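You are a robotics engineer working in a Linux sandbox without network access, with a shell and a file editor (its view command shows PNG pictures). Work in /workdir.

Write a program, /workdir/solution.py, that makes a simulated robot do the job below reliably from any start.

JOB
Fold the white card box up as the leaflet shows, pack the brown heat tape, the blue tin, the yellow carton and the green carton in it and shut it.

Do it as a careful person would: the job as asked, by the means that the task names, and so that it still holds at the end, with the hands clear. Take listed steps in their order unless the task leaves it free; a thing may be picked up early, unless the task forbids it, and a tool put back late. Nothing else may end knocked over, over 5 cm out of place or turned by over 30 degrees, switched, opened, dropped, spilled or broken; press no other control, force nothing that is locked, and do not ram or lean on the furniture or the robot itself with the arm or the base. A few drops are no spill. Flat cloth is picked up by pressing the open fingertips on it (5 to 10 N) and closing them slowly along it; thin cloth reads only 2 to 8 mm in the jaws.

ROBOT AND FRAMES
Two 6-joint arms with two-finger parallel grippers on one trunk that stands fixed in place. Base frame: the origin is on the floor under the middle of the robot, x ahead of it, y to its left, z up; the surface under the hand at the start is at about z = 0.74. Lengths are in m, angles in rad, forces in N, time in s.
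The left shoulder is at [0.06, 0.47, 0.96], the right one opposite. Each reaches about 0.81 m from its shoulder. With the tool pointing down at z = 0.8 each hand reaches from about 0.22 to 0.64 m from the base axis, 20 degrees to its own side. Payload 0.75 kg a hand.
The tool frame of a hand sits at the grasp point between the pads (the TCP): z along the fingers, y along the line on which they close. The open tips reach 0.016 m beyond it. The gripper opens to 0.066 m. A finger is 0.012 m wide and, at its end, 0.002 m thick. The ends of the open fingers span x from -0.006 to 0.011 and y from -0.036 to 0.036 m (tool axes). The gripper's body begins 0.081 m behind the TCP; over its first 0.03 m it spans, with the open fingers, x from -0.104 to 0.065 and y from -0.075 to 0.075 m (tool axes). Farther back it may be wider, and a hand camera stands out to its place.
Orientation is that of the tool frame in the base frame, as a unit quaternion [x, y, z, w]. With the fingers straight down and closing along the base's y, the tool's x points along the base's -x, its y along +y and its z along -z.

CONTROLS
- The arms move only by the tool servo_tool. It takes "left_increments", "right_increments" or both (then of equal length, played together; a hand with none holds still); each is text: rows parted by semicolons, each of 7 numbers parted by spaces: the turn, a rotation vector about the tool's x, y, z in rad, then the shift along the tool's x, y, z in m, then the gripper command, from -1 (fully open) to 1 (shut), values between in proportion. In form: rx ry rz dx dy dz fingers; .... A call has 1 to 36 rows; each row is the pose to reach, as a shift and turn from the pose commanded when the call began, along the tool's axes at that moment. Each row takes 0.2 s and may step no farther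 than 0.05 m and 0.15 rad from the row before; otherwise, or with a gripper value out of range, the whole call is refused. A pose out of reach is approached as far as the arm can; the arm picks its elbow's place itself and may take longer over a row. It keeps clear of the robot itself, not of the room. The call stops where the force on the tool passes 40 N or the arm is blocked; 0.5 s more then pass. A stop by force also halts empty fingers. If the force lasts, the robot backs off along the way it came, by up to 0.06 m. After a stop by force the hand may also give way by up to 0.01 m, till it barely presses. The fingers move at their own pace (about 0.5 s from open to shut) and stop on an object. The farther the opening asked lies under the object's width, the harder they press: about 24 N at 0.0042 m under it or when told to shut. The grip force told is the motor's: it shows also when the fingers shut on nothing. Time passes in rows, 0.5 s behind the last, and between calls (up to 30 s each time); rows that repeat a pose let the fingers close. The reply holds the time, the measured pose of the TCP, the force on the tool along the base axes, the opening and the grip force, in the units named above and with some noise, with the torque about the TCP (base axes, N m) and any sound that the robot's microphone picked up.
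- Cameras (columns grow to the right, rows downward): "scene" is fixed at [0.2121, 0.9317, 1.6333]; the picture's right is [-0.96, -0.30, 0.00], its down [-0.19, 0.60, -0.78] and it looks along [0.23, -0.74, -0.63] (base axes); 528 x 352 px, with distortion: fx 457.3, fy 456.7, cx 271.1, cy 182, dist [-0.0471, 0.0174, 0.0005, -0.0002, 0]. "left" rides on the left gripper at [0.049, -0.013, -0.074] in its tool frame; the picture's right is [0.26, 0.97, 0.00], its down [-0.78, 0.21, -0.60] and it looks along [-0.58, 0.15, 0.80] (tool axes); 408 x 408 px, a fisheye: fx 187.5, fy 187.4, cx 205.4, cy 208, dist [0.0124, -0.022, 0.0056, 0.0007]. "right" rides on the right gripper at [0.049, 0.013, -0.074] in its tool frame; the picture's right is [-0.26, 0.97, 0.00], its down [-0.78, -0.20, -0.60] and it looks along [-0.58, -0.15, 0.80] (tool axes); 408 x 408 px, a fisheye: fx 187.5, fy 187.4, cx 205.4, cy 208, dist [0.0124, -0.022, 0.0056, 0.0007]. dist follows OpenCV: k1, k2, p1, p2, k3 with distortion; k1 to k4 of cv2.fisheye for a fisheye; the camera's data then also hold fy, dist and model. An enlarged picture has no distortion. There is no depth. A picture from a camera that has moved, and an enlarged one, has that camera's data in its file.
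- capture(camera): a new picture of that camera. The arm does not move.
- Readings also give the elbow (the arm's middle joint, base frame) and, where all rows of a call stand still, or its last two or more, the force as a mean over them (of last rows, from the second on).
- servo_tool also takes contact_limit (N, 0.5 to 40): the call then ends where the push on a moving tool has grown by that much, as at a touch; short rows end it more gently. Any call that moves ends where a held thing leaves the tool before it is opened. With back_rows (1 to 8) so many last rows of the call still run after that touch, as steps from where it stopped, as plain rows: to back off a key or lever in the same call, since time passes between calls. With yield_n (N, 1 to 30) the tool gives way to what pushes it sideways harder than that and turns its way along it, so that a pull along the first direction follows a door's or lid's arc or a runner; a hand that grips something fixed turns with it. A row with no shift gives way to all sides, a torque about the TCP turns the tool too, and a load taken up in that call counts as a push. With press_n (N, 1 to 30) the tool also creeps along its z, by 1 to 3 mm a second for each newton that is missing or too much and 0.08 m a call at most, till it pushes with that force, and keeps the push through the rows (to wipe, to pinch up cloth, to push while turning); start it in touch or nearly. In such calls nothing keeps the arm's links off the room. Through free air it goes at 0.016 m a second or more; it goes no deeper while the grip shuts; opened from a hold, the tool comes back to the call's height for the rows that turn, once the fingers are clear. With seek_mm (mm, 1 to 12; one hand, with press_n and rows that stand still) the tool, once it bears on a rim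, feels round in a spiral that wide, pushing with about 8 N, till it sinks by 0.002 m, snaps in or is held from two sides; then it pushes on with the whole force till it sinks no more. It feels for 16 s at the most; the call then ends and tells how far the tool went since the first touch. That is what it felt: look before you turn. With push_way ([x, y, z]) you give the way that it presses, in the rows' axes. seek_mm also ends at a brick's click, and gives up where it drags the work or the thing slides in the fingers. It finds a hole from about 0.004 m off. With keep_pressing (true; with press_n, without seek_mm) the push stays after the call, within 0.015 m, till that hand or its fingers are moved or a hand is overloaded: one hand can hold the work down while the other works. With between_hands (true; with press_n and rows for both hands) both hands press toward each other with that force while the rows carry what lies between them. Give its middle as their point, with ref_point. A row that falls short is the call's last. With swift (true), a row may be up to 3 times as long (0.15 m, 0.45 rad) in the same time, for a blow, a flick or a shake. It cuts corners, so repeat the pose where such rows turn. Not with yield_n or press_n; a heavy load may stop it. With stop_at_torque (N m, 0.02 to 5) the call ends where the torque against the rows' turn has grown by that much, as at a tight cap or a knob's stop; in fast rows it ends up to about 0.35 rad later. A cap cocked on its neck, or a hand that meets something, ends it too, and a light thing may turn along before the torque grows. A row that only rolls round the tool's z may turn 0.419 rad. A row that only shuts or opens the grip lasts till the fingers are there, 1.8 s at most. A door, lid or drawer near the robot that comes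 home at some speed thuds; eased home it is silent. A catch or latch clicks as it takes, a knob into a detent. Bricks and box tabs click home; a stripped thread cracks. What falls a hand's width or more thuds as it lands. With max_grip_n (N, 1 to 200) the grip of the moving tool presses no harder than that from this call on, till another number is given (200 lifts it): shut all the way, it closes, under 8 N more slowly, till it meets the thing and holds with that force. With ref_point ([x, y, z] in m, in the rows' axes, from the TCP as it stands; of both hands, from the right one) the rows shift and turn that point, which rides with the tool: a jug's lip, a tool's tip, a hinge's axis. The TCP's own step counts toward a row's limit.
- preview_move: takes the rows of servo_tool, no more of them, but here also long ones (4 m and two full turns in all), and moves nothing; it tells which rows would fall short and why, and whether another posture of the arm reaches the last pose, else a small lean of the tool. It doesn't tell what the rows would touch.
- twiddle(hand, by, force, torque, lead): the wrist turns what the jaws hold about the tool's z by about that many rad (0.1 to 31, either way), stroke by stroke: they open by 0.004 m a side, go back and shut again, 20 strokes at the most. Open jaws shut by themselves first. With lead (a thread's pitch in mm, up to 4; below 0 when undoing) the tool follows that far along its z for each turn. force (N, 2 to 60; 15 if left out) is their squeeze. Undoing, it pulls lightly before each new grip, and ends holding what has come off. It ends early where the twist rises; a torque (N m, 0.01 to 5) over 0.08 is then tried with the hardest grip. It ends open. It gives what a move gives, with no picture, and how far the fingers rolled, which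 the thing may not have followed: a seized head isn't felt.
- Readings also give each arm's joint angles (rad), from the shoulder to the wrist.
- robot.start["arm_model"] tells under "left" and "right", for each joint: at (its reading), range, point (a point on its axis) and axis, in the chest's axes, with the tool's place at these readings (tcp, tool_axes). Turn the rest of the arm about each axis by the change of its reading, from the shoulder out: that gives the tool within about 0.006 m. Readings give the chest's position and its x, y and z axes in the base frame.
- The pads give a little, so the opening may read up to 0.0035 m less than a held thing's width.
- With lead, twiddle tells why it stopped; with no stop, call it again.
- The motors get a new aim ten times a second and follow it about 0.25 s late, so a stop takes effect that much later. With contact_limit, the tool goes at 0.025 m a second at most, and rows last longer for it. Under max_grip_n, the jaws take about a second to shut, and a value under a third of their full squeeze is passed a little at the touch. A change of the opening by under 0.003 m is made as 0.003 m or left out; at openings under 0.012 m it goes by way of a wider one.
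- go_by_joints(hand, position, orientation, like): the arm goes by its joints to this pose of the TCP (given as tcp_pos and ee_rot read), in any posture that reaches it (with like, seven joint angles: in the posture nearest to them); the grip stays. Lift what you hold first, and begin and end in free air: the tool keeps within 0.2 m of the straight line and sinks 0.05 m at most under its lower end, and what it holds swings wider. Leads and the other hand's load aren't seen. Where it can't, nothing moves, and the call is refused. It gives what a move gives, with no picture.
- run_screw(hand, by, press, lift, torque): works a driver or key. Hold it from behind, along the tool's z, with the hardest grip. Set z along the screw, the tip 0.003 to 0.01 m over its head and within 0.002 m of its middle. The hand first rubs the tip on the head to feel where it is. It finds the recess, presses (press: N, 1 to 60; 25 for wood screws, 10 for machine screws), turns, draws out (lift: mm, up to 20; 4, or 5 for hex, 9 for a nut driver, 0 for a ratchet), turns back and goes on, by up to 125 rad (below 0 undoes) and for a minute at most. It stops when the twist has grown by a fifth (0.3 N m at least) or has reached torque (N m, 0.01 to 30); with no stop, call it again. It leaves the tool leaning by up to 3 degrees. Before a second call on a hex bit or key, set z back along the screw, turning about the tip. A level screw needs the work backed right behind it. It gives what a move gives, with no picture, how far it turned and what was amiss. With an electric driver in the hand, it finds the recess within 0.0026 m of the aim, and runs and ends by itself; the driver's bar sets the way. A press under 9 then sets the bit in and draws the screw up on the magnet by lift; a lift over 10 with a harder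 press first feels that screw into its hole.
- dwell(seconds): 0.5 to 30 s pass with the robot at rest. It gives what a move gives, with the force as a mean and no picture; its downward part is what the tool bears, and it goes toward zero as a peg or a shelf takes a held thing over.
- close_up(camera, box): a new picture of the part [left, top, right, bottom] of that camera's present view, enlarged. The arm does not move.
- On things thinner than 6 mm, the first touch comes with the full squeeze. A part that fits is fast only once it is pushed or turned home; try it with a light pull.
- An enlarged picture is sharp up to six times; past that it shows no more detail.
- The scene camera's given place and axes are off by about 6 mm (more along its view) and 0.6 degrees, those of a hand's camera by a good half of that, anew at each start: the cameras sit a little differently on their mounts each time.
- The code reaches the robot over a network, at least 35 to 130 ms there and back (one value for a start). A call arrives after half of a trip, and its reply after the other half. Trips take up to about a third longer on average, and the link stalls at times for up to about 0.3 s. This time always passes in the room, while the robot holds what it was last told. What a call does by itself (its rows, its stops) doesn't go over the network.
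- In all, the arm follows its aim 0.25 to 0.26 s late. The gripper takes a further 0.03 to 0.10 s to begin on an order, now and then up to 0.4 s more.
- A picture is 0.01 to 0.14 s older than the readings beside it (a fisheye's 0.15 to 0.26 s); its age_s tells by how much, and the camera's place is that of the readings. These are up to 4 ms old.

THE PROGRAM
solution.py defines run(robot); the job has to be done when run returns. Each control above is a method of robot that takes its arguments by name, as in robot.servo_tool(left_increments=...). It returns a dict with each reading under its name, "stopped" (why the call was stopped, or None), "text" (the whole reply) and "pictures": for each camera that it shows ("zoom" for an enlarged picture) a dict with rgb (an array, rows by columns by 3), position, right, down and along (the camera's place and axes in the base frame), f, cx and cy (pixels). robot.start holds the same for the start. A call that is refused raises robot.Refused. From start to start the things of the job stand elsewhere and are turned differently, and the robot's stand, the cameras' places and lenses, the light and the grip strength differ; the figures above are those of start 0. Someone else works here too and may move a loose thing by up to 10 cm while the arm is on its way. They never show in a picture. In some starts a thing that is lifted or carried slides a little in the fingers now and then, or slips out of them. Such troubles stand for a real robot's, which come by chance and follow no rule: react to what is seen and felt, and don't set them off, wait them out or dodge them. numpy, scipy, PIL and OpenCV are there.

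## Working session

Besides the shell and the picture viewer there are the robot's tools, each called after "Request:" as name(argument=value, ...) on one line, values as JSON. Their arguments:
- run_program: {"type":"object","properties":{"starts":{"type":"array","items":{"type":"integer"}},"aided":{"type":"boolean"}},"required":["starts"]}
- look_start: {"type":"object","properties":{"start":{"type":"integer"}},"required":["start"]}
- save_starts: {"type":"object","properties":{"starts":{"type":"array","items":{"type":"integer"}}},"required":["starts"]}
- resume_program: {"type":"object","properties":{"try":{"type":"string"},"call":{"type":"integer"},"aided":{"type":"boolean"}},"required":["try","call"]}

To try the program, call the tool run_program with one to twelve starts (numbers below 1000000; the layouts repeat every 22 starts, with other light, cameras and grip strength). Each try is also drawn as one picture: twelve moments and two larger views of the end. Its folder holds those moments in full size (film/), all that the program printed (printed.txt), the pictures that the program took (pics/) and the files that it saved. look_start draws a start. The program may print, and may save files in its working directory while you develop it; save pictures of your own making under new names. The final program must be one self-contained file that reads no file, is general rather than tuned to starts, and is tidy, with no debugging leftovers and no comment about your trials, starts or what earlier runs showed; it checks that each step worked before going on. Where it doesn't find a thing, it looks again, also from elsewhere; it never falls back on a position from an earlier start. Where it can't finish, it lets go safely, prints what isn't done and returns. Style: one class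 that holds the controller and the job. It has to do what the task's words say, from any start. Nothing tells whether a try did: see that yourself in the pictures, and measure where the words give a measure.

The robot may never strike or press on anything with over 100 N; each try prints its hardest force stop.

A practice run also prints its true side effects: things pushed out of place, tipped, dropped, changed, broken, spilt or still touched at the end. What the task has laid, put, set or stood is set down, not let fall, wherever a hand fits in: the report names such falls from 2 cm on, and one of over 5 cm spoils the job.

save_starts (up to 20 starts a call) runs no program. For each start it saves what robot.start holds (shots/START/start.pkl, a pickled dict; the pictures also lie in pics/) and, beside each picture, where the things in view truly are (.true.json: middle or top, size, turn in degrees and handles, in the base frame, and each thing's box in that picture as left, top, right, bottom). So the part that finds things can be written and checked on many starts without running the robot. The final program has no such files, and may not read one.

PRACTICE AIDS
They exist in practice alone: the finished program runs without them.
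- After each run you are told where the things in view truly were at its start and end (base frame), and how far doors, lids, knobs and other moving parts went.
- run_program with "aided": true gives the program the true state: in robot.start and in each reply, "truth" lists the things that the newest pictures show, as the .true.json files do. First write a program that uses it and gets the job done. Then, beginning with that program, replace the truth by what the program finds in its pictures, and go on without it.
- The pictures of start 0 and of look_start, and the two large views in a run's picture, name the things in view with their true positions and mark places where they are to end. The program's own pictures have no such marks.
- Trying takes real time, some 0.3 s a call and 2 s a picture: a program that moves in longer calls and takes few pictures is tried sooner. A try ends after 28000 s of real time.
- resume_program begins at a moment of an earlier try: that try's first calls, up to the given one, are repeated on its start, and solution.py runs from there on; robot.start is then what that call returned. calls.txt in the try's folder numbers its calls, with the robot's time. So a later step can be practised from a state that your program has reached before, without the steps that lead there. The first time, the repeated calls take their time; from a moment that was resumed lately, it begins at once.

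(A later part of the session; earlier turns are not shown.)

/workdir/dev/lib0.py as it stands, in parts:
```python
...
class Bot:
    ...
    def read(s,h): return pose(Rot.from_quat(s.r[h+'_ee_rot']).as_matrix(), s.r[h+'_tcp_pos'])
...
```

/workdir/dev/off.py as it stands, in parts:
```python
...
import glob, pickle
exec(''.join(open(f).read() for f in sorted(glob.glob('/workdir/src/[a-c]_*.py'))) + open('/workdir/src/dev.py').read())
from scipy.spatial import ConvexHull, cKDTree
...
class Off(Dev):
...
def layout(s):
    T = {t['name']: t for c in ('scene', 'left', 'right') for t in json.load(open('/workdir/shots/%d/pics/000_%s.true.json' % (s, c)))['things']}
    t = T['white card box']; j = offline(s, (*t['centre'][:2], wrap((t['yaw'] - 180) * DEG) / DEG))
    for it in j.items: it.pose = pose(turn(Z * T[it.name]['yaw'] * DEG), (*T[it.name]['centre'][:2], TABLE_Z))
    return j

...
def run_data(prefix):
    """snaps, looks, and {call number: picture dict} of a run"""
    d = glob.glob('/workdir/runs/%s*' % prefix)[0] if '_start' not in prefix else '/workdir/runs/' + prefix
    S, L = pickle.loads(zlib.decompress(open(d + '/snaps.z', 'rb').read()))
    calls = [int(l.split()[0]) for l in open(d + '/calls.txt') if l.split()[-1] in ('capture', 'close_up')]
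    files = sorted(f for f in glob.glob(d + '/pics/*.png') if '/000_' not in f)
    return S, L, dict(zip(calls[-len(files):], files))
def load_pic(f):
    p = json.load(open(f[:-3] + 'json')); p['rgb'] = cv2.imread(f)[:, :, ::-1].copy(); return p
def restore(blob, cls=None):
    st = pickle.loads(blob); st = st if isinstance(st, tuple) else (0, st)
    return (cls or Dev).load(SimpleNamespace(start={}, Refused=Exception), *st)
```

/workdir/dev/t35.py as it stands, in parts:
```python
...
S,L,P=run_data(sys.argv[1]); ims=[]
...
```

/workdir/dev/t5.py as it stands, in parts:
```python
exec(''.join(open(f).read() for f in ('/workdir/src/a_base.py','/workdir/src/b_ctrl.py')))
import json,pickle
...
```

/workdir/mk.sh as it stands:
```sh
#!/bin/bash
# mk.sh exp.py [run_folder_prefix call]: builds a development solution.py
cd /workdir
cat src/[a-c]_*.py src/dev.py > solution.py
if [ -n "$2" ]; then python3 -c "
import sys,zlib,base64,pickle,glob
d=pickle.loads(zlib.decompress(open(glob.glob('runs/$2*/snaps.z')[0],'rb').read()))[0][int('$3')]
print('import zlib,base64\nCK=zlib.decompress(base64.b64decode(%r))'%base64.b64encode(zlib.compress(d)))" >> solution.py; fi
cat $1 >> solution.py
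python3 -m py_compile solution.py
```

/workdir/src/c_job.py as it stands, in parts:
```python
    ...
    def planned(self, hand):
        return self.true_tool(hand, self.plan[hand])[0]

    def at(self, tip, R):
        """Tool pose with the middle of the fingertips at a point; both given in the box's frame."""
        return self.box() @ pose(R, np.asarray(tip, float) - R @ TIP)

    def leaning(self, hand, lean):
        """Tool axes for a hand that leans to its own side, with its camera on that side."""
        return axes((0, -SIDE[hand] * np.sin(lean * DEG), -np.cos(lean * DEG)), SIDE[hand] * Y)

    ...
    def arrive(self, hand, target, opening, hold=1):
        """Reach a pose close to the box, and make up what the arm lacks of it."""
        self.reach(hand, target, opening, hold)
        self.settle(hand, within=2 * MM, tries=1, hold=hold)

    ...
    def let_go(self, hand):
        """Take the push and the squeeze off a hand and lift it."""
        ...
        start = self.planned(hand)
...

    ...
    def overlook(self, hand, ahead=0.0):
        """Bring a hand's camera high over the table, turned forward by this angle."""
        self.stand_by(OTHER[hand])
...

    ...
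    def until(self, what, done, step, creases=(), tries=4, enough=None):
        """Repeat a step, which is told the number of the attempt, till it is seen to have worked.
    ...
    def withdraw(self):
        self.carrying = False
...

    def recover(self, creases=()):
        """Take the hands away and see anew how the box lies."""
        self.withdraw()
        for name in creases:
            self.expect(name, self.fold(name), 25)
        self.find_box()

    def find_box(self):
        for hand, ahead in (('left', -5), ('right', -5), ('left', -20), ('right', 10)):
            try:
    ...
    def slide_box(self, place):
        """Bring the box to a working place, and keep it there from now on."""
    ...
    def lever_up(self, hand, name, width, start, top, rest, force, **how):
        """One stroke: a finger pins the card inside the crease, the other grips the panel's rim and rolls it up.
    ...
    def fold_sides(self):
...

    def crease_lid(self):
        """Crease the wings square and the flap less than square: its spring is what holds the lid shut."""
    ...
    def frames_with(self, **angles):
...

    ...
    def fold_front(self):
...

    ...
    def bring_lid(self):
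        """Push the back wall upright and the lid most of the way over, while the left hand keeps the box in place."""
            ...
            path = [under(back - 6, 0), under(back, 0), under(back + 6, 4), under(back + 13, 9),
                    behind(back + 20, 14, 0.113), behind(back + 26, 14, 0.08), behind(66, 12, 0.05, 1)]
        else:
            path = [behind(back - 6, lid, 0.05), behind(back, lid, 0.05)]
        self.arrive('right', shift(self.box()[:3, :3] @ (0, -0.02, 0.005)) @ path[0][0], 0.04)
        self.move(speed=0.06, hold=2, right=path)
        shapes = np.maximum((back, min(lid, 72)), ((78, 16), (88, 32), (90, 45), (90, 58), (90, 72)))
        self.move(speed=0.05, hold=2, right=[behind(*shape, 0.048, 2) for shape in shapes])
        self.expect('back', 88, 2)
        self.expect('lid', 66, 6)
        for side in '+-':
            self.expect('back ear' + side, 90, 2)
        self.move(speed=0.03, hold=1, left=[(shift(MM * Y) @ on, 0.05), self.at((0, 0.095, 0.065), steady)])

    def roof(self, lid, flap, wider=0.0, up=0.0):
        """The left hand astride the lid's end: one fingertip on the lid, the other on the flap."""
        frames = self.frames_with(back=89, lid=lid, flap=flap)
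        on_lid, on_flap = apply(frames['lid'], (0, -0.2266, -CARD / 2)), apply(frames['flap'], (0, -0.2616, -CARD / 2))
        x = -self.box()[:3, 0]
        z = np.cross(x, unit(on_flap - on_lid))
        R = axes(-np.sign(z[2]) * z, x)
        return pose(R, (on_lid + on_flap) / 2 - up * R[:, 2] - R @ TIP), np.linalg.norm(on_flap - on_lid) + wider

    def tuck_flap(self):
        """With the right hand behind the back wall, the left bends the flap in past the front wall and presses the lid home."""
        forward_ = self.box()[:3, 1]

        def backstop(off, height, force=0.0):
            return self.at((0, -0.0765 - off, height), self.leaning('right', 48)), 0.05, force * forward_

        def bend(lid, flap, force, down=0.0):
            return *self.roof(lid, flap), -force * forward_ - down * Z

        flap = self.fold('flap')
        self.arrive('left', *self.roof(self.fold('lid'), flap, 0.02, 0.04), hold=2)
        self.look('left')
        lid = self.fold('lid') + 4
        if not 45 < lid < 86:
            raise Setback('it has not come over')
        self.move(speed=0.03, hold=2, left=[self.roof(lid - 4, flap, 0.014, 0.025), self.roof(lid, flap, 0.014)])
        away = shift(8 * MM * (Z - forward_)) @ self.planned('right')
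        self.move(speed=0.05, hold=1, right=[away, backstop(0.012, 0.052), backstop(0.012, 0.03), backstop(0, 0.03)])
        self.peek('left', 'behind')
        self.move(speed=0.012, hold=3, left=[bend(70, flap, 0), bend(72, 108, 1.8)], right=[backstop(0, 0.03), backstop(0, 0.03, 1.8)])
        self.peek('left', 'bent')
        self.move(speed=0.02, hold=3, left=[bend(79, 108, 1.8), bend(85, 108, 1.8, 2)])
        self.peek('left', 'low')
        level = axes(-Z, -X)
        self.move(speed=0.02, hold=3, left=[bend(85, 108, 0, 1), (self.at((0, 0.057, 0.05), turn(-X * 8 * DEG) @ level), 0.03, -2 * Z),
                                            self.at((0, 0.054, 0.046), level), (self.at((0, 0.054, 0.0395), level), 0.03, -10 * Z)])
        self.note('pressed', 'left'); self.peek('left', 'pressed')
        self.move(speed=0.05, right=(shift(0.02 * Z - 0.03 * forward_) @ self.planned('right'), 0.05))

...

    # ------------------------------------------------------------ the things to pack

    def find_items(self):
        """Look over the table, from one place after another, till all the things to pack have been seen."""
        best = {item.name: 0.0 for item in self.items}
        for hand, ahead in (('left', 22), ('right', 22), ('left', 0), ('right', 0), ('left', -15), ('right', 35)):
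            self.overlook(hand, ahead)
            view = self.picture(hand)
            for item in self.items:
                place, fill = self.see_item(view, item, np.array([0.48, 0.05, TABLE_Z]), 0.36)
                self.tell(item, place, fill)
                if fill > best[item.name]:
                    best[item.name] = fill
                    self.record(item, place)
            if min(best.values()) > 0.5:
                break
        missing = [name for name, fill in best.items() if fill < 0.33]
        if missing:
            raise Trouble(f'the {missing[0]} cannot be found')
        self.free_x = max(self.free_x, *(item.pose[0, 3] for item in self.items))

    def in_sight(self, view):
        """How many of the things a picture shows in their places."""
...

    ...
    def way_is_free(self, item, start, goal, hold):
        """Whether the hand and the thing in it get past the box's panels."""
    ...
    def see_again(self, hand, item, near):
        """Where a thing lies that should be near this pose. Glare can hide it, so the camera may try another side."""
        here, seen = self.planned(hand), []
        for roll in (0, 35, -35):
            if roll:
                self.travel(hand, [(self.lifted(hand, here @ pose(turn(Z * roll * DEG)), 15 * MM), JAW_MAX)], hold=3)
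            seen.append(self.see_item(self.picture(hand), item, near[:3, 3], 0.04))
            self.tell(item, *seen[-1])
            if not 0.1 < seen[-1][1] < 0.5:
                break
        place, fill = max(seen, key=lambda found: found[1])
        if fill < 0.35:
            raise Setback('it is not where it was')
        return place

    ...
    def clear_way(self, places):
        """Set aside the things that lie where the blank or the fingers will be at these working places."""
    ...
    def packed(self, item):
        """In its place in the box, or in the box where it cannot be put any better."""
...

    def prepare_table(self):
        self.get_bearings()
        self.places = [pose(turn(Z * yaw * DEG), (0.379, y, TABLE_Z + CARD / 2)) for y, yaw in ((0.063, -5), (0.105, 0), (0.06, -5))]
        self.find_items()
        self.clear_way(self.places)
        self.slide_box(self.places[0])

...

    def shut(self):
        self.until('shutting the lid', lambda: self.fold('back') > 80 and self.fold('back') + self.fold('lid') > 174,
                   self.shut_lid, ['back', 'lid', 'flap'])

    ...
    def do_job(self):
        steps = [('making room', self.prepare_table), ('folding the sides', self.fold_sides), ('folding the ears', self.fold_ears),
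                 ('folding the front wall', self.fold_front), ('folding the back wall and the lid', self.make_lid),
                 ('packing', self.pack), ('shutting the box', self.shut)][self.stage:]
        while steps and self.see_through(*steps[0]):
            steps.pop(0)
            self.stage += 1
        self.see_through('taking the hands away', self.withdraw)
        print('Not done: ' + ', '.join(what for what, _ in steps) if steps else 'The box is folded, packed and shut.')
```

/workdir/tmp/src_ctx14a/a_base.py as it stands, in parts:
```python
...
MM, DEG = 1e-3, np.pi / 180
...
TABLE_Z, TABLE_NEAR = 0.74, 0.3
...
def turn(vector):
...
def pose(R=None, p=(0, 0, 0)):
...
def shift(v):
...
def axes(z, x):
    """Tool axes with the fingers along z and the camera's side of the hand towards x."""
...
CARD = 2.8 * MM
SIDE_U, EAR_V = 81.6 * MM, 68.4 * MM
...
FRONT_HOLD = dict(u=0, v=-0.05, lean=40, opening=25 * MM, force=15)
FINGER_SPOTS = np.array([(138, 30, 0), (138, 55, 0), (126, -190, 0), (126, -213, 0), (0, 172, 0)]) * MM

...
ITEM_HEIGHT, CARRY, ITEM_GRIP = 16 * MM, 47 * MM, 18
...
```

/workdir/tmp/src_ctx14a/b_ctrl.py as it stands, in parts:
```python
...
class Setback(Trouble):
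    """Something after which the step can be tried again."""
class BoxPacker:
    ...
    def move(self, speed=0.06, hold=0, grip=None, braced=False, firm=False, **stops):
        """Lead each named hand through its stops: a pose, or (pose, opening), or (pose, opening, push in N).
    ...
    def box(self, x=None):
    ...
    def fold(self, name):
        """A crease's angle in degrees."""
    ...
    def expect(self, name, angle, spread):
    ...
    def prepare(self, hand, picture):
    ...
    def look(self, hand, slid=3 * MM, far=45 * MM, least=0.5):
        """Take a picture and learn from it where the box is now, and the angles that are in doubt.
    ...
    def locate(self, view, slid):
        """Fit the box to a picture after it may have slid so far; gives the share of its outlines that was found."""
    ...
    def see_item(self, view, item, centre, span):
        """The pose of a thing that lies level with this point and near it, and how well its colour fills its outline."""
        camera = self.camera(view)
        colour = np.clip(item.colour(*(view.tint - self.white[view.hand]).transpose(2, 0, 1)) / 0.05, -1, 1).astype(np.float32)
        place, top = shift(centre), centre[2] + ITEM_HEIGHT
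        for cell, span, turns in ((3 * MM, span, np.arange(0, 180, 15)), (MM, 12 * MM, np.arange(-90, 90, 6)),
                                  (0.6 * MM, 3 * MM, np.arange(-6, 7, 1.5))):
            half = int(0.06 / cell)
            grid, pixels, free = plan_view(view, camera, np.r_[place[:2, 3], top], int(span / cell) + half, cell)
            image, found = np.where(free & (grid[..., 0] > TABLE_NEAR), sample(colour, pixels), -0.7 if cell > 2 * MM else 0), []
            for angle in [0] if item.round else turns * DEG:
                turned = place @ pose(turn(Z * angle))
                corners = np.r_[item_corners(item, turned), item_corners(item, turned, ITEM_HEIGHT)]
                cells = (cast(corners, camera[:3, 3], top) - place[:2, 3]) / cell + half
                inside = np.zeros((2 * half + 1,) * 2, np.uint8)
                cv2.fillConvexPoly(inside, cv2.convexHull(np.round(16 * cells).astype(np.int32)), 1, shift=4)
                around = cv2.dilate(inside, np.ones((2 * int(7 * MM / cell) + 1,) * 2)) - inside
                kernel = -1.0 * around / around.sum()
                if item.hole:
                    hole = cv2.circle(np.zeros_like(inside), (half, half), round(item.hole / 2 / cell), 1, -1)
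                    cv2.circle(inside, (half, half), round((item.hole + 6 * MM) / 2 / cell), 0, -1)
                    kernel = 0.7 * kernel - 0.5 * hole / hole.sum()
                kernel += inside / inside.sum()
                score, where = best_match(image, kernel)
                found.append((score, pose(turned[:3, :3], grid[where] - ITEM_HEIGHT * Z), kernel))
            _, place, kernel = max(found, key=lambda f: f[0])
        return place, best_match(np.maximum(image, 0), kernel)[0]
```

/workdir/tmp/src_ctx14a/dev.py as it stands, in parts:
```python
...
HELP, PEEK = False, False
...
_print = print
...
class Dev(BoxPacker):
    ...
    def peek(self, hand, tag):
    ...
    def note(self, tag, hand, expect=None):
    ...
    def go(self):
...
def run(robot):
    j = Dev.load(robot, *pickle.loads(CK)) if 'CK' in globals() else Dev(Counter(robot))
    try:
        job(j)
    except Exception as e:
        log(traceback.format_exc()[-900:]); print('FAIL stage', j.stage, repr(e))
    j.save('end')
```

```bash
cd /workdir; python3 - <<'E'
p='src/c_job.py'; s=open(p).read()
s=s.replace('''    def find_items(self):
        """Look over the table, from one place after another, till all the things to pack have been seen."""
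        best = {item.name: 0.0 for item in self.items}
''','''    def find_items(self, packed=()):
        """Look over the table, from one place after another, till the things have been seen, but for those packed."""
        best = {item.name: 0.55 * (item.name in packed) for item in self.items}
''')
s=s.replace('''                self.find_box()
                self.find_items()

''','''                self.find_box()
                self.find_items([other.name for other in self.items if other is not item and other.in_box is not None])

''')
s=s.replace("if not 0.1 < seen[-1][1] < 0.5:","if not 0.1 < seen[-1][1] < 0.65:")
open(p,'w').write(s)
p='src/b_ctrl.py'; s=open(p).read()
s=s.replace("        place, top = shift(centre), centre[2] + ITEM_HEIGHT\n","        place, top, near = shift(centre), centre[2] + ITEM_HEIGHT, min(TABLE_NEAR, self.box()[0, 3] - SIDE_U)\n")
s=s.replace("(grid[..., 0] > TABLE_NEAR)","(grid[..., 0] > near)")
open(p,'w').write(s)
E
cat > dev/t43.py <<'E'
"""replay of the tuck look with other priors"""
exec(open('/workdir/dev/off.py').read())
for r in sorted(glob.glob('/workdir/runs/08[23]_start*')):
    r=r.split('/')[-1]; S,L,P=run_data(r)
    k=[i for i,l in enumerate(L) if l['who']=='tuck_flap']
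    if not k: continue
    l,l0=L[k[0]],L[k[0]-1]; t=l['truth']; moved=(np.array(t['box']['centre'])-l0['truth']['box']['centre'])[1]*1000
    out='%s T dy %.0f back %.0f lid %.0f flap %.0f was %.0f'%(r,moved,t.get('back',np.nan),t.get('lid',np.nan),t.get('flap',np.nan),restore(l['state']).fold('flap'))
    for slid,fs,back in ((3,0,None),(1,3.4,None),(1,3.4,90.5),(3,3.4,90.5)):
        j=restore(l['state']); y0=j.box()[1,3]
        if fs: j.expect('flap',j.fold('flap')-6,fs)
        if back: j.expect('back',back,.7); j.expect('lid',69,3.4)
        view=j.prepare(l['hand'],load_pic(P[l['n']])); sh=j.locate(view,slid*MM)
        out+=' | %.2f %+.0f %.0f %.0f %.0f'%(sh,(j.box()[1,3]-y0)*1000,j.fold('back'),j.fold('lid'),j.fold('flap'))
    _print(out)
E
python3 dev/t43.py; python3 dev/t35.py 083_start50 3,1 512
```

```text
082_start33 T dy 2 back 91 lid 71 flap 64 was 70 | 0.76 +5 86 76 69 | 0.79 +0 91 71 65 | 0.79 +0 91 71 65 | 0.80 +0 91 71 65
082_start36 T dy 2 back 91 lid 69 flap 63 was 71 | 0.70 +7 87 74 71 | 0.79 +1 91 70 65 | 0.80 +1 91 70 65 | 0.81 +1 91 70 65
082_start41 T dy -1 back 33 lid -0 flap nan was 72 | 0.66 -2 92 87 71 | 0.68 -2 88 91 66 | 0.51 -2 90 67 69 | 0.53 -2 90 69 71
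082_start42 T dy 1 back 91 lid 70 flap 70 was 70 | 0.76 +2 89 73 71 | 0.73 +0 92 70 71 | 0.75 +0 91 71 71 | 0.75 +1 91 71 71
082_start43 T dy 1 back 91 lid 70 flap 67 was 67 | 0.82 +2 85 76 68 | 0.82 -1 90 72 69 | 0.79 -1 91 71 69 | 0.81 -1 91 71 69
082_start47 T dy 1 back 91 lid 68 flap 69 was 70 | 0.81 +2 88 71 70 | 0.82 +2 88 71 71 | 0.78 +0 91 68 70 | 0.79 +1 91 68 70
083_start34 T dy 1 back 91 lid 69 flap 65 was 70 | 0.85 +5 86 74 69 | 0.82 +1 90 70 66 | 0.88 +0 91 69 66 | 0.87 +0 91 69 66
083_start37 T dy 1 back 91 lid 68 flap 68 was 69 | 0.82 +2 87 72 69 | 0.82 -0 91 69 69 | 0.82 -0 91 69 69 | 0.82 -0 91 68 69
083_start38 T dy 2 back 91 lid 68 flap 68 was 71 | 0.83 +3 88 72 71 | 0.83 +2 87 72 70 | 0.83 +0 91 69 70 | 0.83 +0 91 69 70
083_start43 T dy 2 back 91 lid 70 flap 62 was 74 | 0.69 +4 88 73 72 | 0.81 -0 90 72 64 | 0.85 -0 91 70 65 | 0.86 -0 91 70 65
083_start44 T dy 2 back 91 lid 70 flap 65 was 72 | 0.83 +6 86 76 71 | 0.88 +0 90 71 66 | 0.90 +0 91 71 67 | 0.90 +0 91 71 67
083_start45 T dy 1 back 91 lid 68 flap 68 was 70 | 0.85 +3 88 71 70 | 0.84 +2 88 71 70 | 0.84 +0 91 68 69 | 0.84 +0 91 68 69
083_start46 T dy 2 back 91 lid 70 flap 63 was 70 | 0.77 +5 86 76 70 | 0.83 +0 90 72 65 | 0.83 -0 91 71 65 | 0.83 -0 91 71 65
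083_start48 T dy 3 back 91 lid 70 flap 56 was 70 | 0.67 +7 90 71 70 | 0.83 +1 91 70 58 | 0.83 +1 91 70 58 | 0.81 +1 91 70 59
083_start49 T dy 2 back 91 lid 70 flap 59 was 68 | 0.66 +4 90 71 68 | 0.80 +1 91 71 61 | 0.82 +1 91 70 61 | 0.82 +1 91 70 61
083_start50 T dy 2 back 91 lid 71 flap 60 was 72 | 0.68 +8 88 74 72 | 0.80 +1 91 72 62 | 0.82 +1 91 71 62 | 0.80 +1 91 71 62
512 3.0 0.68 [0.0 0.0] [-45.5  61.7 213.5] [90.3 89.1 88.0]
512 1.0 0.49 [0.5 6.2] [-45.6  61.7 213.7] [90.4 89.0 88.0]
```

View /workdir/tmp/m.png

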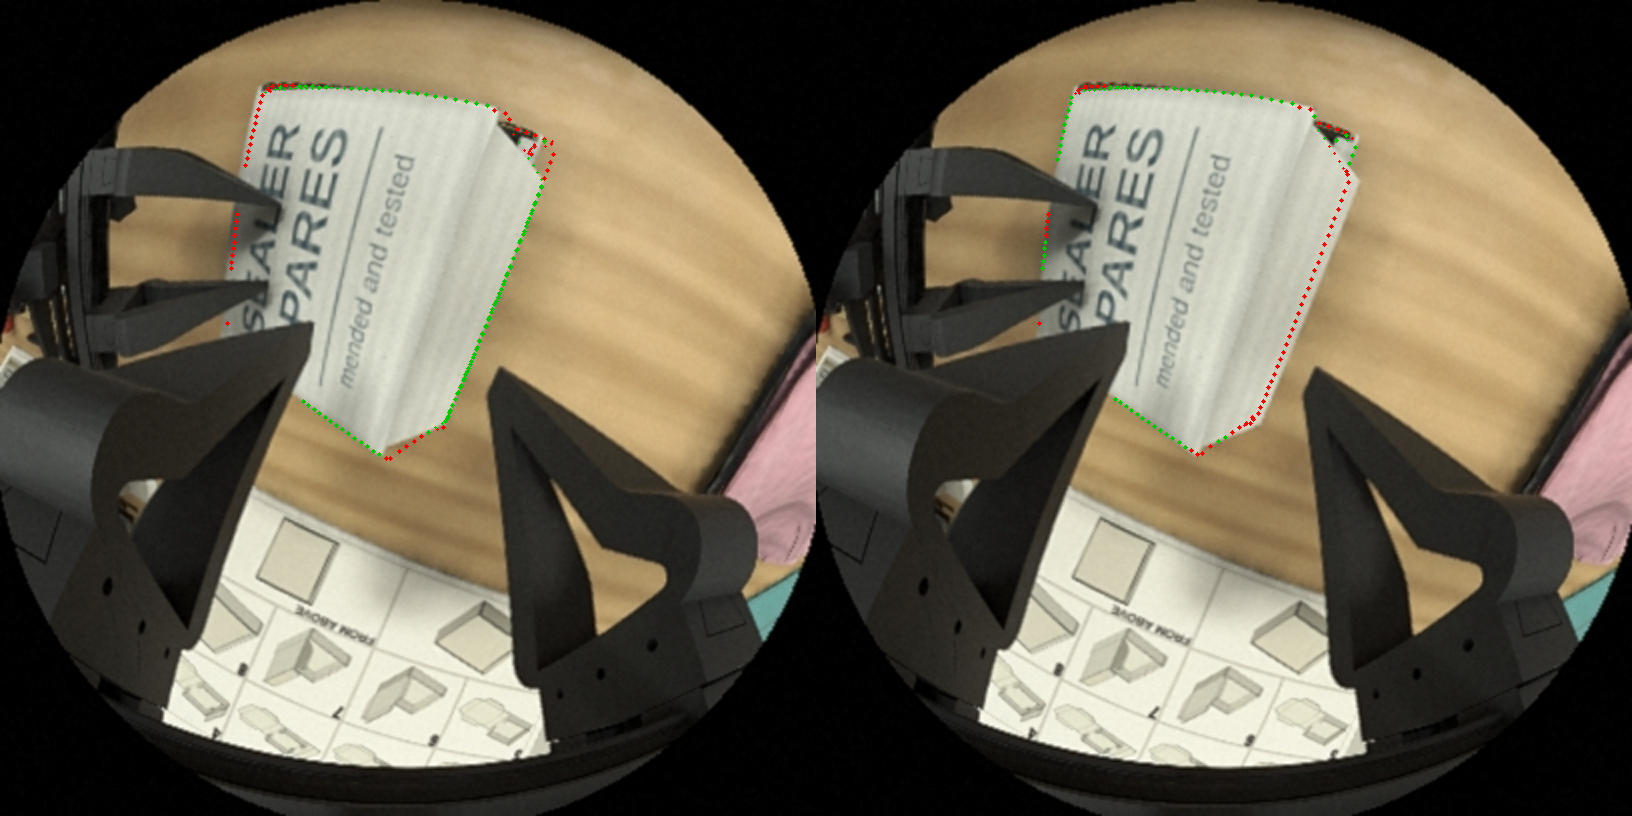

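```bash
cd /workdir; python3 - <<'E'
p='src/c_job.py'; s=open(p).read()
def rep(a,b):
    global s
    assert s.count(a)==1,(s.count(a),a)
    s=s.replace(a,b)
rep('''        self.expect('back', 88, 2)
        self.expect('lid', 66, 6)
        for side in '+-':
''','''        self.expect('back', 90.5, 0.7)
        self.expect('lid', 69, 3.4)
        self.expect('flap', self.fold('flap') - 5, 3.4)
        for side in '+-':
''')
rep("self.frames_with(back=89, lid=lid, flap=flap)","self.frames_with(back=91, lid=lid, flap=flap)")
old=s[s.index("    def tuck_flap(self):"):s.index("    # ------------------------------------------------------------ the things to pack")]
new='''    def tuck_flap(self, short):
        """With the right hand behind the back wall, the left bends the flap in past the front wall and presses the lid home.

        Jaws that land too far out grip the flap by its edges and bend nothing, so they may be set this much short."""
        def backstop(off, height, force=0.0):
            return self.at((0, -0.0765 - off, height), self.leaning('right', 48)), 0.05, force * ahead

        def bend(lid, flap, force=0.0, down=0.0, **how):
            place, opening = self.roof(lid, flap, **how)
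            return shift(-short * ahead) @ place, opening, -force * ahead - down * Z

        self.arrive('left', *self.roof(self.fold('lid'), self.fold('flap'), 0.02, 0.04), hold=2)
        self.look('left', 2 * MM, least=0.58)
        lid, flap, ahead = self.fold('lid'), self.fold('flap'), self.box()[:3, 1]
        if not (50 < lid < 82 and self.fold('back') > 84):
            raise Setback('it has not come over')
        self.move(speed=0.03, hold=2, left=[bend(lid, flap, wider=0.014, up=0.025), bend(lid + 5, flap, wider=0.011)])
        away = shift(8 * MM * (Z - ahead)) @ self.planned('right')
        self.move(speed=0.05, hold=1, right=[away, backstop(0.012, 0.052), backstop(0.012, 0.03), backstop(0, 0.03)])
        self.peek('left', 'behind')
        self.move(speed=0.012, hold=3, left=[bend(68, flap), bend(70, 108, 1.8)], right=[backstop(0, 0.03), backstop(0, 0.03, 1.8)])
        self.note('bent', 'left'); self.peek('left', 'bent')
        if self.opening['left'] > self.asked['left'] + 6 * MM:
            self.move(speed=0.05, hold=2, left=(self.planned('left'), 0.05))
            raise Setback('the flap has not bent')
        self.move(speed=0.02, hold=3, left=[bend(77, 108, 1.8), bend(83, 108, 1.8, 2)])
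        self.note('low', 'left'); self.peek('left', 'low')
        level = axes(-Z, -X)
        self.move(speed=0.02, hold=3, left=[bend(83, 108, 0, 1), (self.at((0, 0.058, 0.05), turn(-X * 8 * DEG) @ level), 0.03, -2 * Z),
                                            self.at((0, 0.056, 0.046), level), (self.at((0, 0.056, 0.0395), level), 0.03, -10 * Z)])
        self.note('pressed', 'left'); self.peek('left', 'pressed')
        self.move(speed=0.05, right=(shift(0.02 * Z - 0.03 * ahead) @ self.planned('right'), 0.05))

    def press_lid(self):
        on = self.at((0, 0.054, 0.0395), axes(-Z, -X))
        self.arrive('left', shift(35 * MM * Z) @ on, 0.03)
        self.move(speed=0.02, hold=3, left=[on, (on, None, -10 * Z)])

    def shut_lid(self, attempt):
        try:
            if self.fold('back') + self.fold('lid') < 160:
                self.bring_lid()
                self.tuck_flap(3 * MM * (attempt % 2))
            else:
                self.press_lid()
            self.let_go('left')
            for name, angle in (('back', 88), ('lid', 93), ('flap', 86), ('wing+', 92), ('wing-', 92)):
                self.expect(name, angle, 3)
            self.overlook('left')
            if self.in_sight(self.look('left', 6 * MM, least=0.55)):
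                raise Setback('it has sprung open')
        except Setback:
            for name, angle in (('back', 50), ('lid', 42), ('flap', 66)):
                self.expect(name, angle, 10)
            raise

'''
s=s.replace(old,new)
old=s[s.index("    def prepare_table(self):"):s.index("    def shut(self):")]
new='''    def make_room(self):
        self.find_items()
        self.clear_way(PLACES)

    def make_sides(self):
        self.make_room()
        self.slide_box(PLACES[0])
        self.fold_sides()

    def make_front(self):
        self.make_room()
        self.fold_front()

    def make_lid(self):
        self.make_room()
        self.slide_box(PLACES[1])
        self.crease_lid()
        self.slide_box(PLACES[2])
        self.until('raising the back wall', lambda: self.fold('back') > 22, self.raise_back, ['back', 'lid'])

'''
s=s.replace(old,new)
rep('''[('making room', self.prepare_table), ('folding the sides', self.fold_sides), ('folding the ears', self.fold_ears),
                 ('folding the front wall', self.fold_front), ''','''[('finding the blank', self.get_bearings), ('folding the sides', self.make_sides), ('folding the ears', self.fold_ears),
                 ('folding the front wall', self.make_front), ''')
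rep('''        self.free_x = max(self.free_x, *(item.pose[0, 3] for item in self.items))
''','''        self.free_x = max(self.free_x, *(item.pose[0, 3] for item in self.items))
''')
open(p,'w').write(s)
p='src/a_base.py'; s=open(p).read()
rep('''FINGER_SPOTS =''','''PLACES = [pose(turn(Z * yaw * DEG), (0.379, y, TABLE_Z + CARD / 2)) for y, yaw in ((0.063, -5), (0.105, 0), (0.06, -5))]
FINGER_SPOTS =''')
open(p,'w').write(s)
E
grep -n "stand_by\|def fold_front" src/c_job.py | head -40; sed -n '/def fold_front/,/the back wall and the lid/p' src/c_job.py
```

```text
39:    def stand_by(self, hand):
57:        self.stand_by(OTHER[hand])
97:            self.stand_by(hand)
111:                return self.stand_by(hand)
197:        self.stand_by('right')
218:            self.stand_by(hand)
350:        self.stand_by(OTHER[hand])
429:                self.stand_by(h)
436:        self.stand_by('right')
537:        self.stand_by('right')
548:    def fold_front(self):
554:            self.stand_by(hand)
792:        self.stand_by(OTHER[hand])
    def fold_front(self):
        self.heard = ''
        self.until('raising the front wall', lambda: self.fold('front') > 25, self.raise_front, FRONT)
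        self.until('rolling the front wall over', lambda: self.fold('front') > 82 and self.front_shape().sum() > 255, self.roll_front, FRONT)
        self.until('locking the front wall', lambda: self.locked, self.seat_front)
        for hand in HANDS:
            self.stand_by(hand)

    # ------------------------------------------------------------ the back wall and the lid
```

```bash
cd /workdir; python3 - <<'E'
p='src/c_job.py'; s=open(p).read()
s=s.replace('''        self.clear_way(PLACES)

''','''        self.clear_way(PLACES)
        self.withdraw()

''')
open(p,'w').write(s)
p='src/dev.py'; s=open(p).read()
s=s.replace("if 'CK' in globals() else","if 'CK' in globals() and robot.start['time_s'] > 5 else")
open(p,'w').write(s)
E
cat > dev/t44.py <<'E'
"""whole job, dry"""
exec(open('/workdir/dev/off.py').read())
Off.in_sight=lambda self,v:4*(self.fold('lid')<80)
Off.holds=lambda *a:True
def stroke(self,hand,names,width,**how):
    self.lever_up(hand,names[0],width,0,16,5,15,**how)
    for n in names: self.expect(n,10/len(names),1)
Off.lift_rim=stroke
for s in map(int,sys.argv[1:]):
    j=layout(s); j.talk=False; j.quiet=True; j.reply['left_grip_force']=j.reply['right_grip_force']=0
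    Off.recover=lambda self,c=():traceback.print_stack() or sys.exit()
    j.do_job(); _print(s,j.robot.n,j.rows,j.plans)
E
python3 dev/t44.py 0 17 2>&1 | tail -20 | cut -c1-400; grep CHECK runs/083_start50/log.txt
```

```text
The box is folded, packed and shut.
0 392 2991 ['br l 98 l12>12 c2', 'bl l 109 l12>12 c11', 'SHOVE ye r -137 l27>27 c15', 'ye l 86 l24>24 c12', 'gr r -101 l18>18 c23']
The box is folded, packed and shut.
17 398 3037 ['SHOVE gr r -204 l9>9 c3', 'br l 92 l12>12 c1', 'bl l 104 l12>12 c10', 'SHOVE ye l 118 l27>27 c15', 'ye r -128 l30>24 c49', 'gr r -54 l12>12 c22']
CHECKPOINT making room call 40 t 80.6
CHECKPOINT folding the sides call 141 t 280.4
CHECKPOINT folding the ears call 194 t 406.7
CHECKPOINT folding the front wall call 244 t 510.1
CHECKPOINT folding the back wall and the lid call 402 t 842.7
CHECKPOINT packing call 500 t 1042.2
CHECKPOINT taking the hands away call 917 t 2371.0
CHECKPOINT end call 917 t 2371.0
```

```bash
cd /workdir
cat > exp/e43.py <<'E'


def job(j):
    global PEEK
    if j.robot.n:
        PEEK, j.stage = True, 6
    j.go()
E
./mk.sh exp/e43.py 083_start50 500; cp -r src tmp/src_ctx15a
```

```text
(no output)
```

Request:
run_program(starts=[35,39,51,52,53,54,55,56,57,58,59,60], aided=true)

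```text
start 35: the program ran to its end; ended at 1081 s after 541 calls; force stops 0; side effects: none; picture: runs/084_start35/film.png
truly, at the start (base frame, m): white card box middle [0.352, 0.128, 0.741], turned 172.0 degrees; brown heat tape middle [0.521, 0.224, 0.748], turned 13.0 degrees; white card box inside top [0.352, 0.126, 0.743], turned 172.0 degrees; blue tin middle [0.553, 0.105, 0.748], turned -129.0 degrees; yellow carton middle [0.51, -0.017, 0.748], turned 174.0 degrees; green carton middle [0.525, -0.091, 0.748], turned -91.0 degrees; white card box lid middle [0.328, -0.047, 0.741], turned to 0.0 degrees (shut 90.0, open 0.0); white card box left lid wing middle [0.418, -0.061, 0.741], turned to 0.0 degrees (shut 90.0, open 0.0); white card box lid flap middle [0.318, -0.127, 0.741], turned to 0.0 degrees (shut 90.0, open 0.0); white card box back wall middle [0.34, 0.038, 0.741], turned to -0.0 degrees (shut 90.0, open 0.0); white card box right lid wing middle [0.238, -0.037, 0.741], turned to 0.0 degrees (shut 90.0, open 0.0); white card box left back ear middle [0.44, 0.025, 0.741], turned to 0.0 degrees (shut 90.0, open 0.0); white card box right back ear middle [0.241, 0.053, 0.741], turned to 0.0 degrees (shut 90.0, open 0.0); folded pink t-shirt middle [0.401, 0.394, 0.771], turned -89.0 degrees; white card box inner wall middle [0.371, 0.262, 0.741], turned to 0.0 degrees (shut 90.0, open 0.0); white card box wall top middle [0.368, 0.24, 0.741], turned to 0.0 degrees (shut 90.0, open 0.0)
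truly, at the end (base frame, m): white card box middle [0.386, 0.071, 0.741], turned 175.0 degrees; white card box inside top [0.386, 0.07, 0.743], turned 175.0 degrees; blue tin middle [0.419, 0.097, 0.751], turned -148.0 degrees; yellow carton middle [0.353, 0.043, 0.751], turned 86.0 degrees; green carton middle [0.418, 0.034, 0.751], turned -95.0 degrees; folded pink t-shirt middle [0.401, 0.394, 0.771], turned -89.0 degrees; folded grey t-shirt middle [0.398, 0.397, 0.75], turned -91.0 degrees; brass thumb nut middle [0.275, -0.313, 0.773], turned -90.0 degrees; foam ring middle [0.393, -0.435, 0.768], turned -90.0 degrees; foam ring middle [0.317, -0.435, 0.768], turned -90.0 degrees; large sealer lid middle [0.406, -0.435, 0.752], turned to 180.0 degrees (shut 0.0, open 180.0); large vacuum sealer middle [0.303, -0.435, 0.758], turned -90.0 degrees; new heater bar middle [0.503, -0.435, 0.746], turned -90.0 degrees; new rubber strip middle [0.548, -0.435, 0.747], turned -90.0 degrees; brass thumb nut middle [0.275, -0.557, 0.773], turned -90.0 degrees; white card box wall top middle [0.392, 0.14, 0.78], turned to 87.9 degrees (shut 90.0, open 0.0)
truly, parts that move: white card box lid turns from 90 (shut) to 0 (open) degrees: 0 at the start, -0.2 to 93.5 on the way, 93.3 at the end; white card box left lid wing turns from 90 (shut) to 0 (open) degrees: 0 at the start, 0 to 172 on the way, 95.1 at the end; white card box lid flap turns from 90 (shut) to 0 (open) degrees: 0 at the start, 0 to 122 on the way, 85.8 at the end; white card box back wall turns from 90 (shut) to 0 (open) degrees: -0 at the start, -0.3 to 90.8 on the way, 86.7 at the end; white card box right lid wing turns from 90 (shut) to 0 (open) degrees: 0 at the start, 0 to 172 on the way, 90.5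 at the end; white card box left back ear turns from 90 (shut) to 0 (open) degrees: 0 at the start, -72.9 to 164.6 on the way, 89.3 at the end; white card box right back ear turns from 90 (shut) to 0 (open) degrees: 0 at the start, -51.1 to 164.5 on the way, 89.2 at the end; white card box inner wall turns from 90 (shut) to 0 (open) degrees: 0 at the start, 0 to 110.2 on the way, 91 at the end
The box is folded, packed and shut.

start 39: the program ran to its end; ended at 1253 s after 584 calls; force stops 0; side effects: none; picture: runs/084_start39/film.png
truly, at the start (base frame, m): white card box middle [0.327, 0.089, 0.741], turned 143.0 degrees; brown heat tape middle [0.541, 0.21, 0.748], turned -47.0 degrees; white card box inside top [0.326, 0.087, 0.743], turned 143.0 degrees; blue tin middle [0.561, 0.11, 0.748], turned -15.0 degrees; yellow carton middle [0.554, 0.027, 0.748], turned -128.0 degrees; green carton middle [0.501, -0.15, 0.748], turned -54.0 degrees; folded pink t-shirt middle [0.401, 0.394, 0.771], turned -89.0 degrees; white card box left lid wing middle [0.291, -0.109, 0.741], turned to 0.0 degrees (shut 90.0, open 0.0); white card box left back ear middle [0.352, -0.044, 0.741], turned to 0.0 degrees (shut 90.0, open 0.0); folded grey t-shirt middle [0.398, 0.397, 0.75], turned -91.0 degrees; white card box lid middle [0.22, -0.051, 0.741], turned to -0.0 degrees (shut 90.0, open 0.0); white card box back wall middle [0.272, 0.017, 0.741], turned to -0.0 degrees (shut 90.0, open 0.0); white card box left side middle [0.407, 0.028, 0.741], turned to 0.0 degrees (shut 90.0, open 0.0); white card box inner wall middle [0.409, 0.196, 0.741], turned to 0.0 degrees (shut 90.0, open 0.0); white card box lid flap middle [0.171, -0.116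, 0.741], turned to 0.0 degrees (shut 90.0, open 0.0); brass thumb nut middle [0.275, -0.313, 0.773], turned -90.0 degrees
truly, at the end (base frame, m): white card box middle [0.381, 0.077, 0.741], turned 177.0 degrees; white card box inside top [0.381, 0.075, 0.743], turned 177.0 degrees; blue tin middle [0.415, 0.104, 0.751], turned -53.0 degrees; yellow carton middle [0.347, 0.048, 0.751], turned -93.0 degrees; green carton middle [0.412, 0.041, 0.751], turned -94.0 degrees; folded pink t-shirt middle [0.401, 0.394, 0.771], turned -89.0 degrees; folded grey t-shirt middle [0.398, 0.397, 0.75], turned -91.0 degrees; brass thumb nut middle [0.275, -0.313, 0.773], turned -90.0 degrees; foam ring middle [0.393, -0.435, 0.768], turned -90.0 degrees; foam ring middle [0.317, -0.435, 0.768], turned -90.0 degrees; large sealer lid middle [0.406, -0.435, 0.752], turned to 180.0 degrees (shut 0.0, open 180.0); large vacuum sealer middle [0.303, -0.435, 0.758], turned -90.0 degrees; new heater bar middle [0.503, -0.435, 0.746], turned -90.0 degrees; new rubber strip middle [0.548, -0.435, 0.747], turned -90.0 degrees; white card box wall top middle [0.385, 0.146, 0.78], turned to 87.7 degrees (shut 90.0, open 0.0); white card box front wall middle [0.385, 0.149, 0.761], turned to 89.2 degrees (shut 90.0, open 0.0)
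truly, parts that move: white card box left lid wing turns from 90 (shut) to 0 (open) degrees: 0 at the start, -0.1 to 172 on the way, 94.3 at the end; white card box left back ear turns from 90 (shut) to 0 (open) degrees: 0 at the start, -31.1 to 162.5 on the way, 89.2 at the end; white card box lid turns from 90 (shut) to 0 (open) degrees: -0 at the start, -0.3 to 91.7 on the way, 91.7 at the end; white card box back wall turns from 90 (shut) to 0 (open) degrees: -0 at the start, -0.3 to 90.7 on the way, 86.5 at the end; white card box left side turns from 90 (shut) to 0 (open) degrees: 0 at the start, 0 to 147.2 on the way, 88.8 at the end; white card box inner wall turns from 90 (shut) to 0 (open) degrees: 0 at the start, 0 to 111.3 on the way, 91.2 at the end; white card box lid flap turns from 90 (shut) to 0 (open) degrees: 0 at the start, 0 to 131.5 on the way, 87 at the end; large sealer lid turns from 0 (shut) to 180 (open) degrees: 180 at the start, 180 to 180 on the way, 180 at the end
setting the green carton aside: it has been moved
The box is folded, packed and shut.

start 51: the program ran to its end; ended at 1153 s after 564 calls; force stops 0; side effects: none; picture: runs/084_start51/film.png
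truly, at the start (base frame, m): white card box middle [0.401, 0.051, 0.741], turned 175.0 degrees; brown heat tape middle [0.572, 0.182, 0.748], turned -19.0 degrees; white card box inside top [0.401, 0.05, 0.743], turned 175.0 degrees; blue tin middle [0.584, 0.081, 0.748], turned -91.0 degrees; yellow carton middle [0.565, -0.011, 0.748], turned -175.0 degrees; green carton middle [0.591, -0.101, 0.748], turned 74.0 degrees; white card box right lid wing middle [0.295, -0.119, 0.741], turned to 0.0 degrees (shut 90.0, open 0.0); white card box lid middle [0.386, -0.124, 0.741], turned to 0.0 degrees (shut 90.0, open 0.0); white card box lid flap middle [0.379, -0.205, 0.741], turned to 0.0 degrees (shut 90.0, open 0.0); white card box right back ear middle [0.293, -0.03, 0.741], turned to 0.0 degrees (shut 90.0, open 0.0); white card box back wall middle [0.393, -0.039, 0.741], turned to -0.0 degrees (shut 90.0, open 0.0); brass thumb nut middle [0.325, -0.313, 0.773], turned -90.0 degrees; white card box inner wall middle [0.413, 0.186, 0.741], turned to 0.0 degrees (shut 90.0, open 0.0); white card box wall top middle [0.411, 0.164, 0.741], turned to 0.0 degrees (shut 90.0, open 0.0); white card box right front ear middle [0.309, 0.151, 0.741], turned to 0.0 degrees (shut 90.0, open 0.0); white card box left lid wing middle [0.476, -0.135, 0.741], turned to 0.0 degrees (shut 90.0, open 0.0)
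truly, at the end (base frame, m): white card box middle [0.386, 0.075, 0.741], turned 175.0 degrees; white card box inside top [0.386, 0.074, 0.743], turned 175.0 degrees; blue tin middle [0.42, 0.1, 0.751], turned -149.0 degrees; yellow carton middle [0.353, 0.044, 0.751], turned 85.0 degrees; green carton middle [0.415, 0.04, 0.751], turned 84.0 degrees; brass thumb nut middle [0.325, -0.313, 0.773], turned -90.0 degrees; folded pink t-shirt middle [0.451, 0.394, 0.771], turned -89.0 degrees; folded grey t-shirt middle [0.448, 0.397, 0.75], turned -91.0 degrees; foam ring middle [0.367, -0.435, 0.768], turned -90.0 degrees; foam ring middle [0.443, -0.435, 0.768], turned -90.0 degrees; large vacuum sealer middle [0.353, -0.435, 0.758], turned -90.0 degrees; large sealer lid middle [0.456, -0.435, 0.752], turned to 180.0 degrees (shut 0.0, open 180.0); new heater bar middle [0.553, -0.435, 0.746], turned -90.0 degrees; brass thumb nut middle [0.325, -0.557, 0.773], turned -90.0 degrees; new rubber strip middle [0.598, -0.435, 0.747], turned -90.0 degrees; white card box wall top middle [0.391, 0.144, 0.78], turned to 87.6 degrees (shut 90.0, open 0.0)
truly, parts that move: white card box right lid wing turns from 90 (shut) to 0 (open) degrees: 0 at the start, 0 to 172 on the way, 90.6 at the end; white card box lid turns from 90 (shut) to 0 (open) degrees: 0 at the start, -0.3 to 93.1 on the way, 93.1 at the end; white card box lid flap turns from 90 (shut) to 0 (open) degrees: 0 at the start, 0 to 121.4 on the way, 85.9 at the end; white card box right back ear turns from 90 (shut) to 0 (open) degrees: 0 at the start, -35.1 to 163 on the way, 89.2 at the end; white card box back wall turns from 90 (shut) to 0 (open) degrees: -0 at the start, -0.3 to 90.9 on the way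, 86.6 at the end; white card box inner wall turns from 90 (shut) to 0 (open) degrees: 0 at the start, 0 to 109.7 on the way, 91.4 at the end; white card box wall top turns from 90 (shut) to 0 (open) degrees: 0 at the start, 0 to 97.9 on the way, 87.6 at the end; white card box right front ear turns from 90 (shut) to 0 (open) degrees: 0 at the start, -35.2 to 167.2 on the way, 89.5 at the end
packing the brown heat tape: it has been moved
The box is folded, packed and shut.

start 52: the program ran to its end; ended at 1176 s after 553 calls; force stops 0; side effects: none; picture: runs/084_start52/film.png
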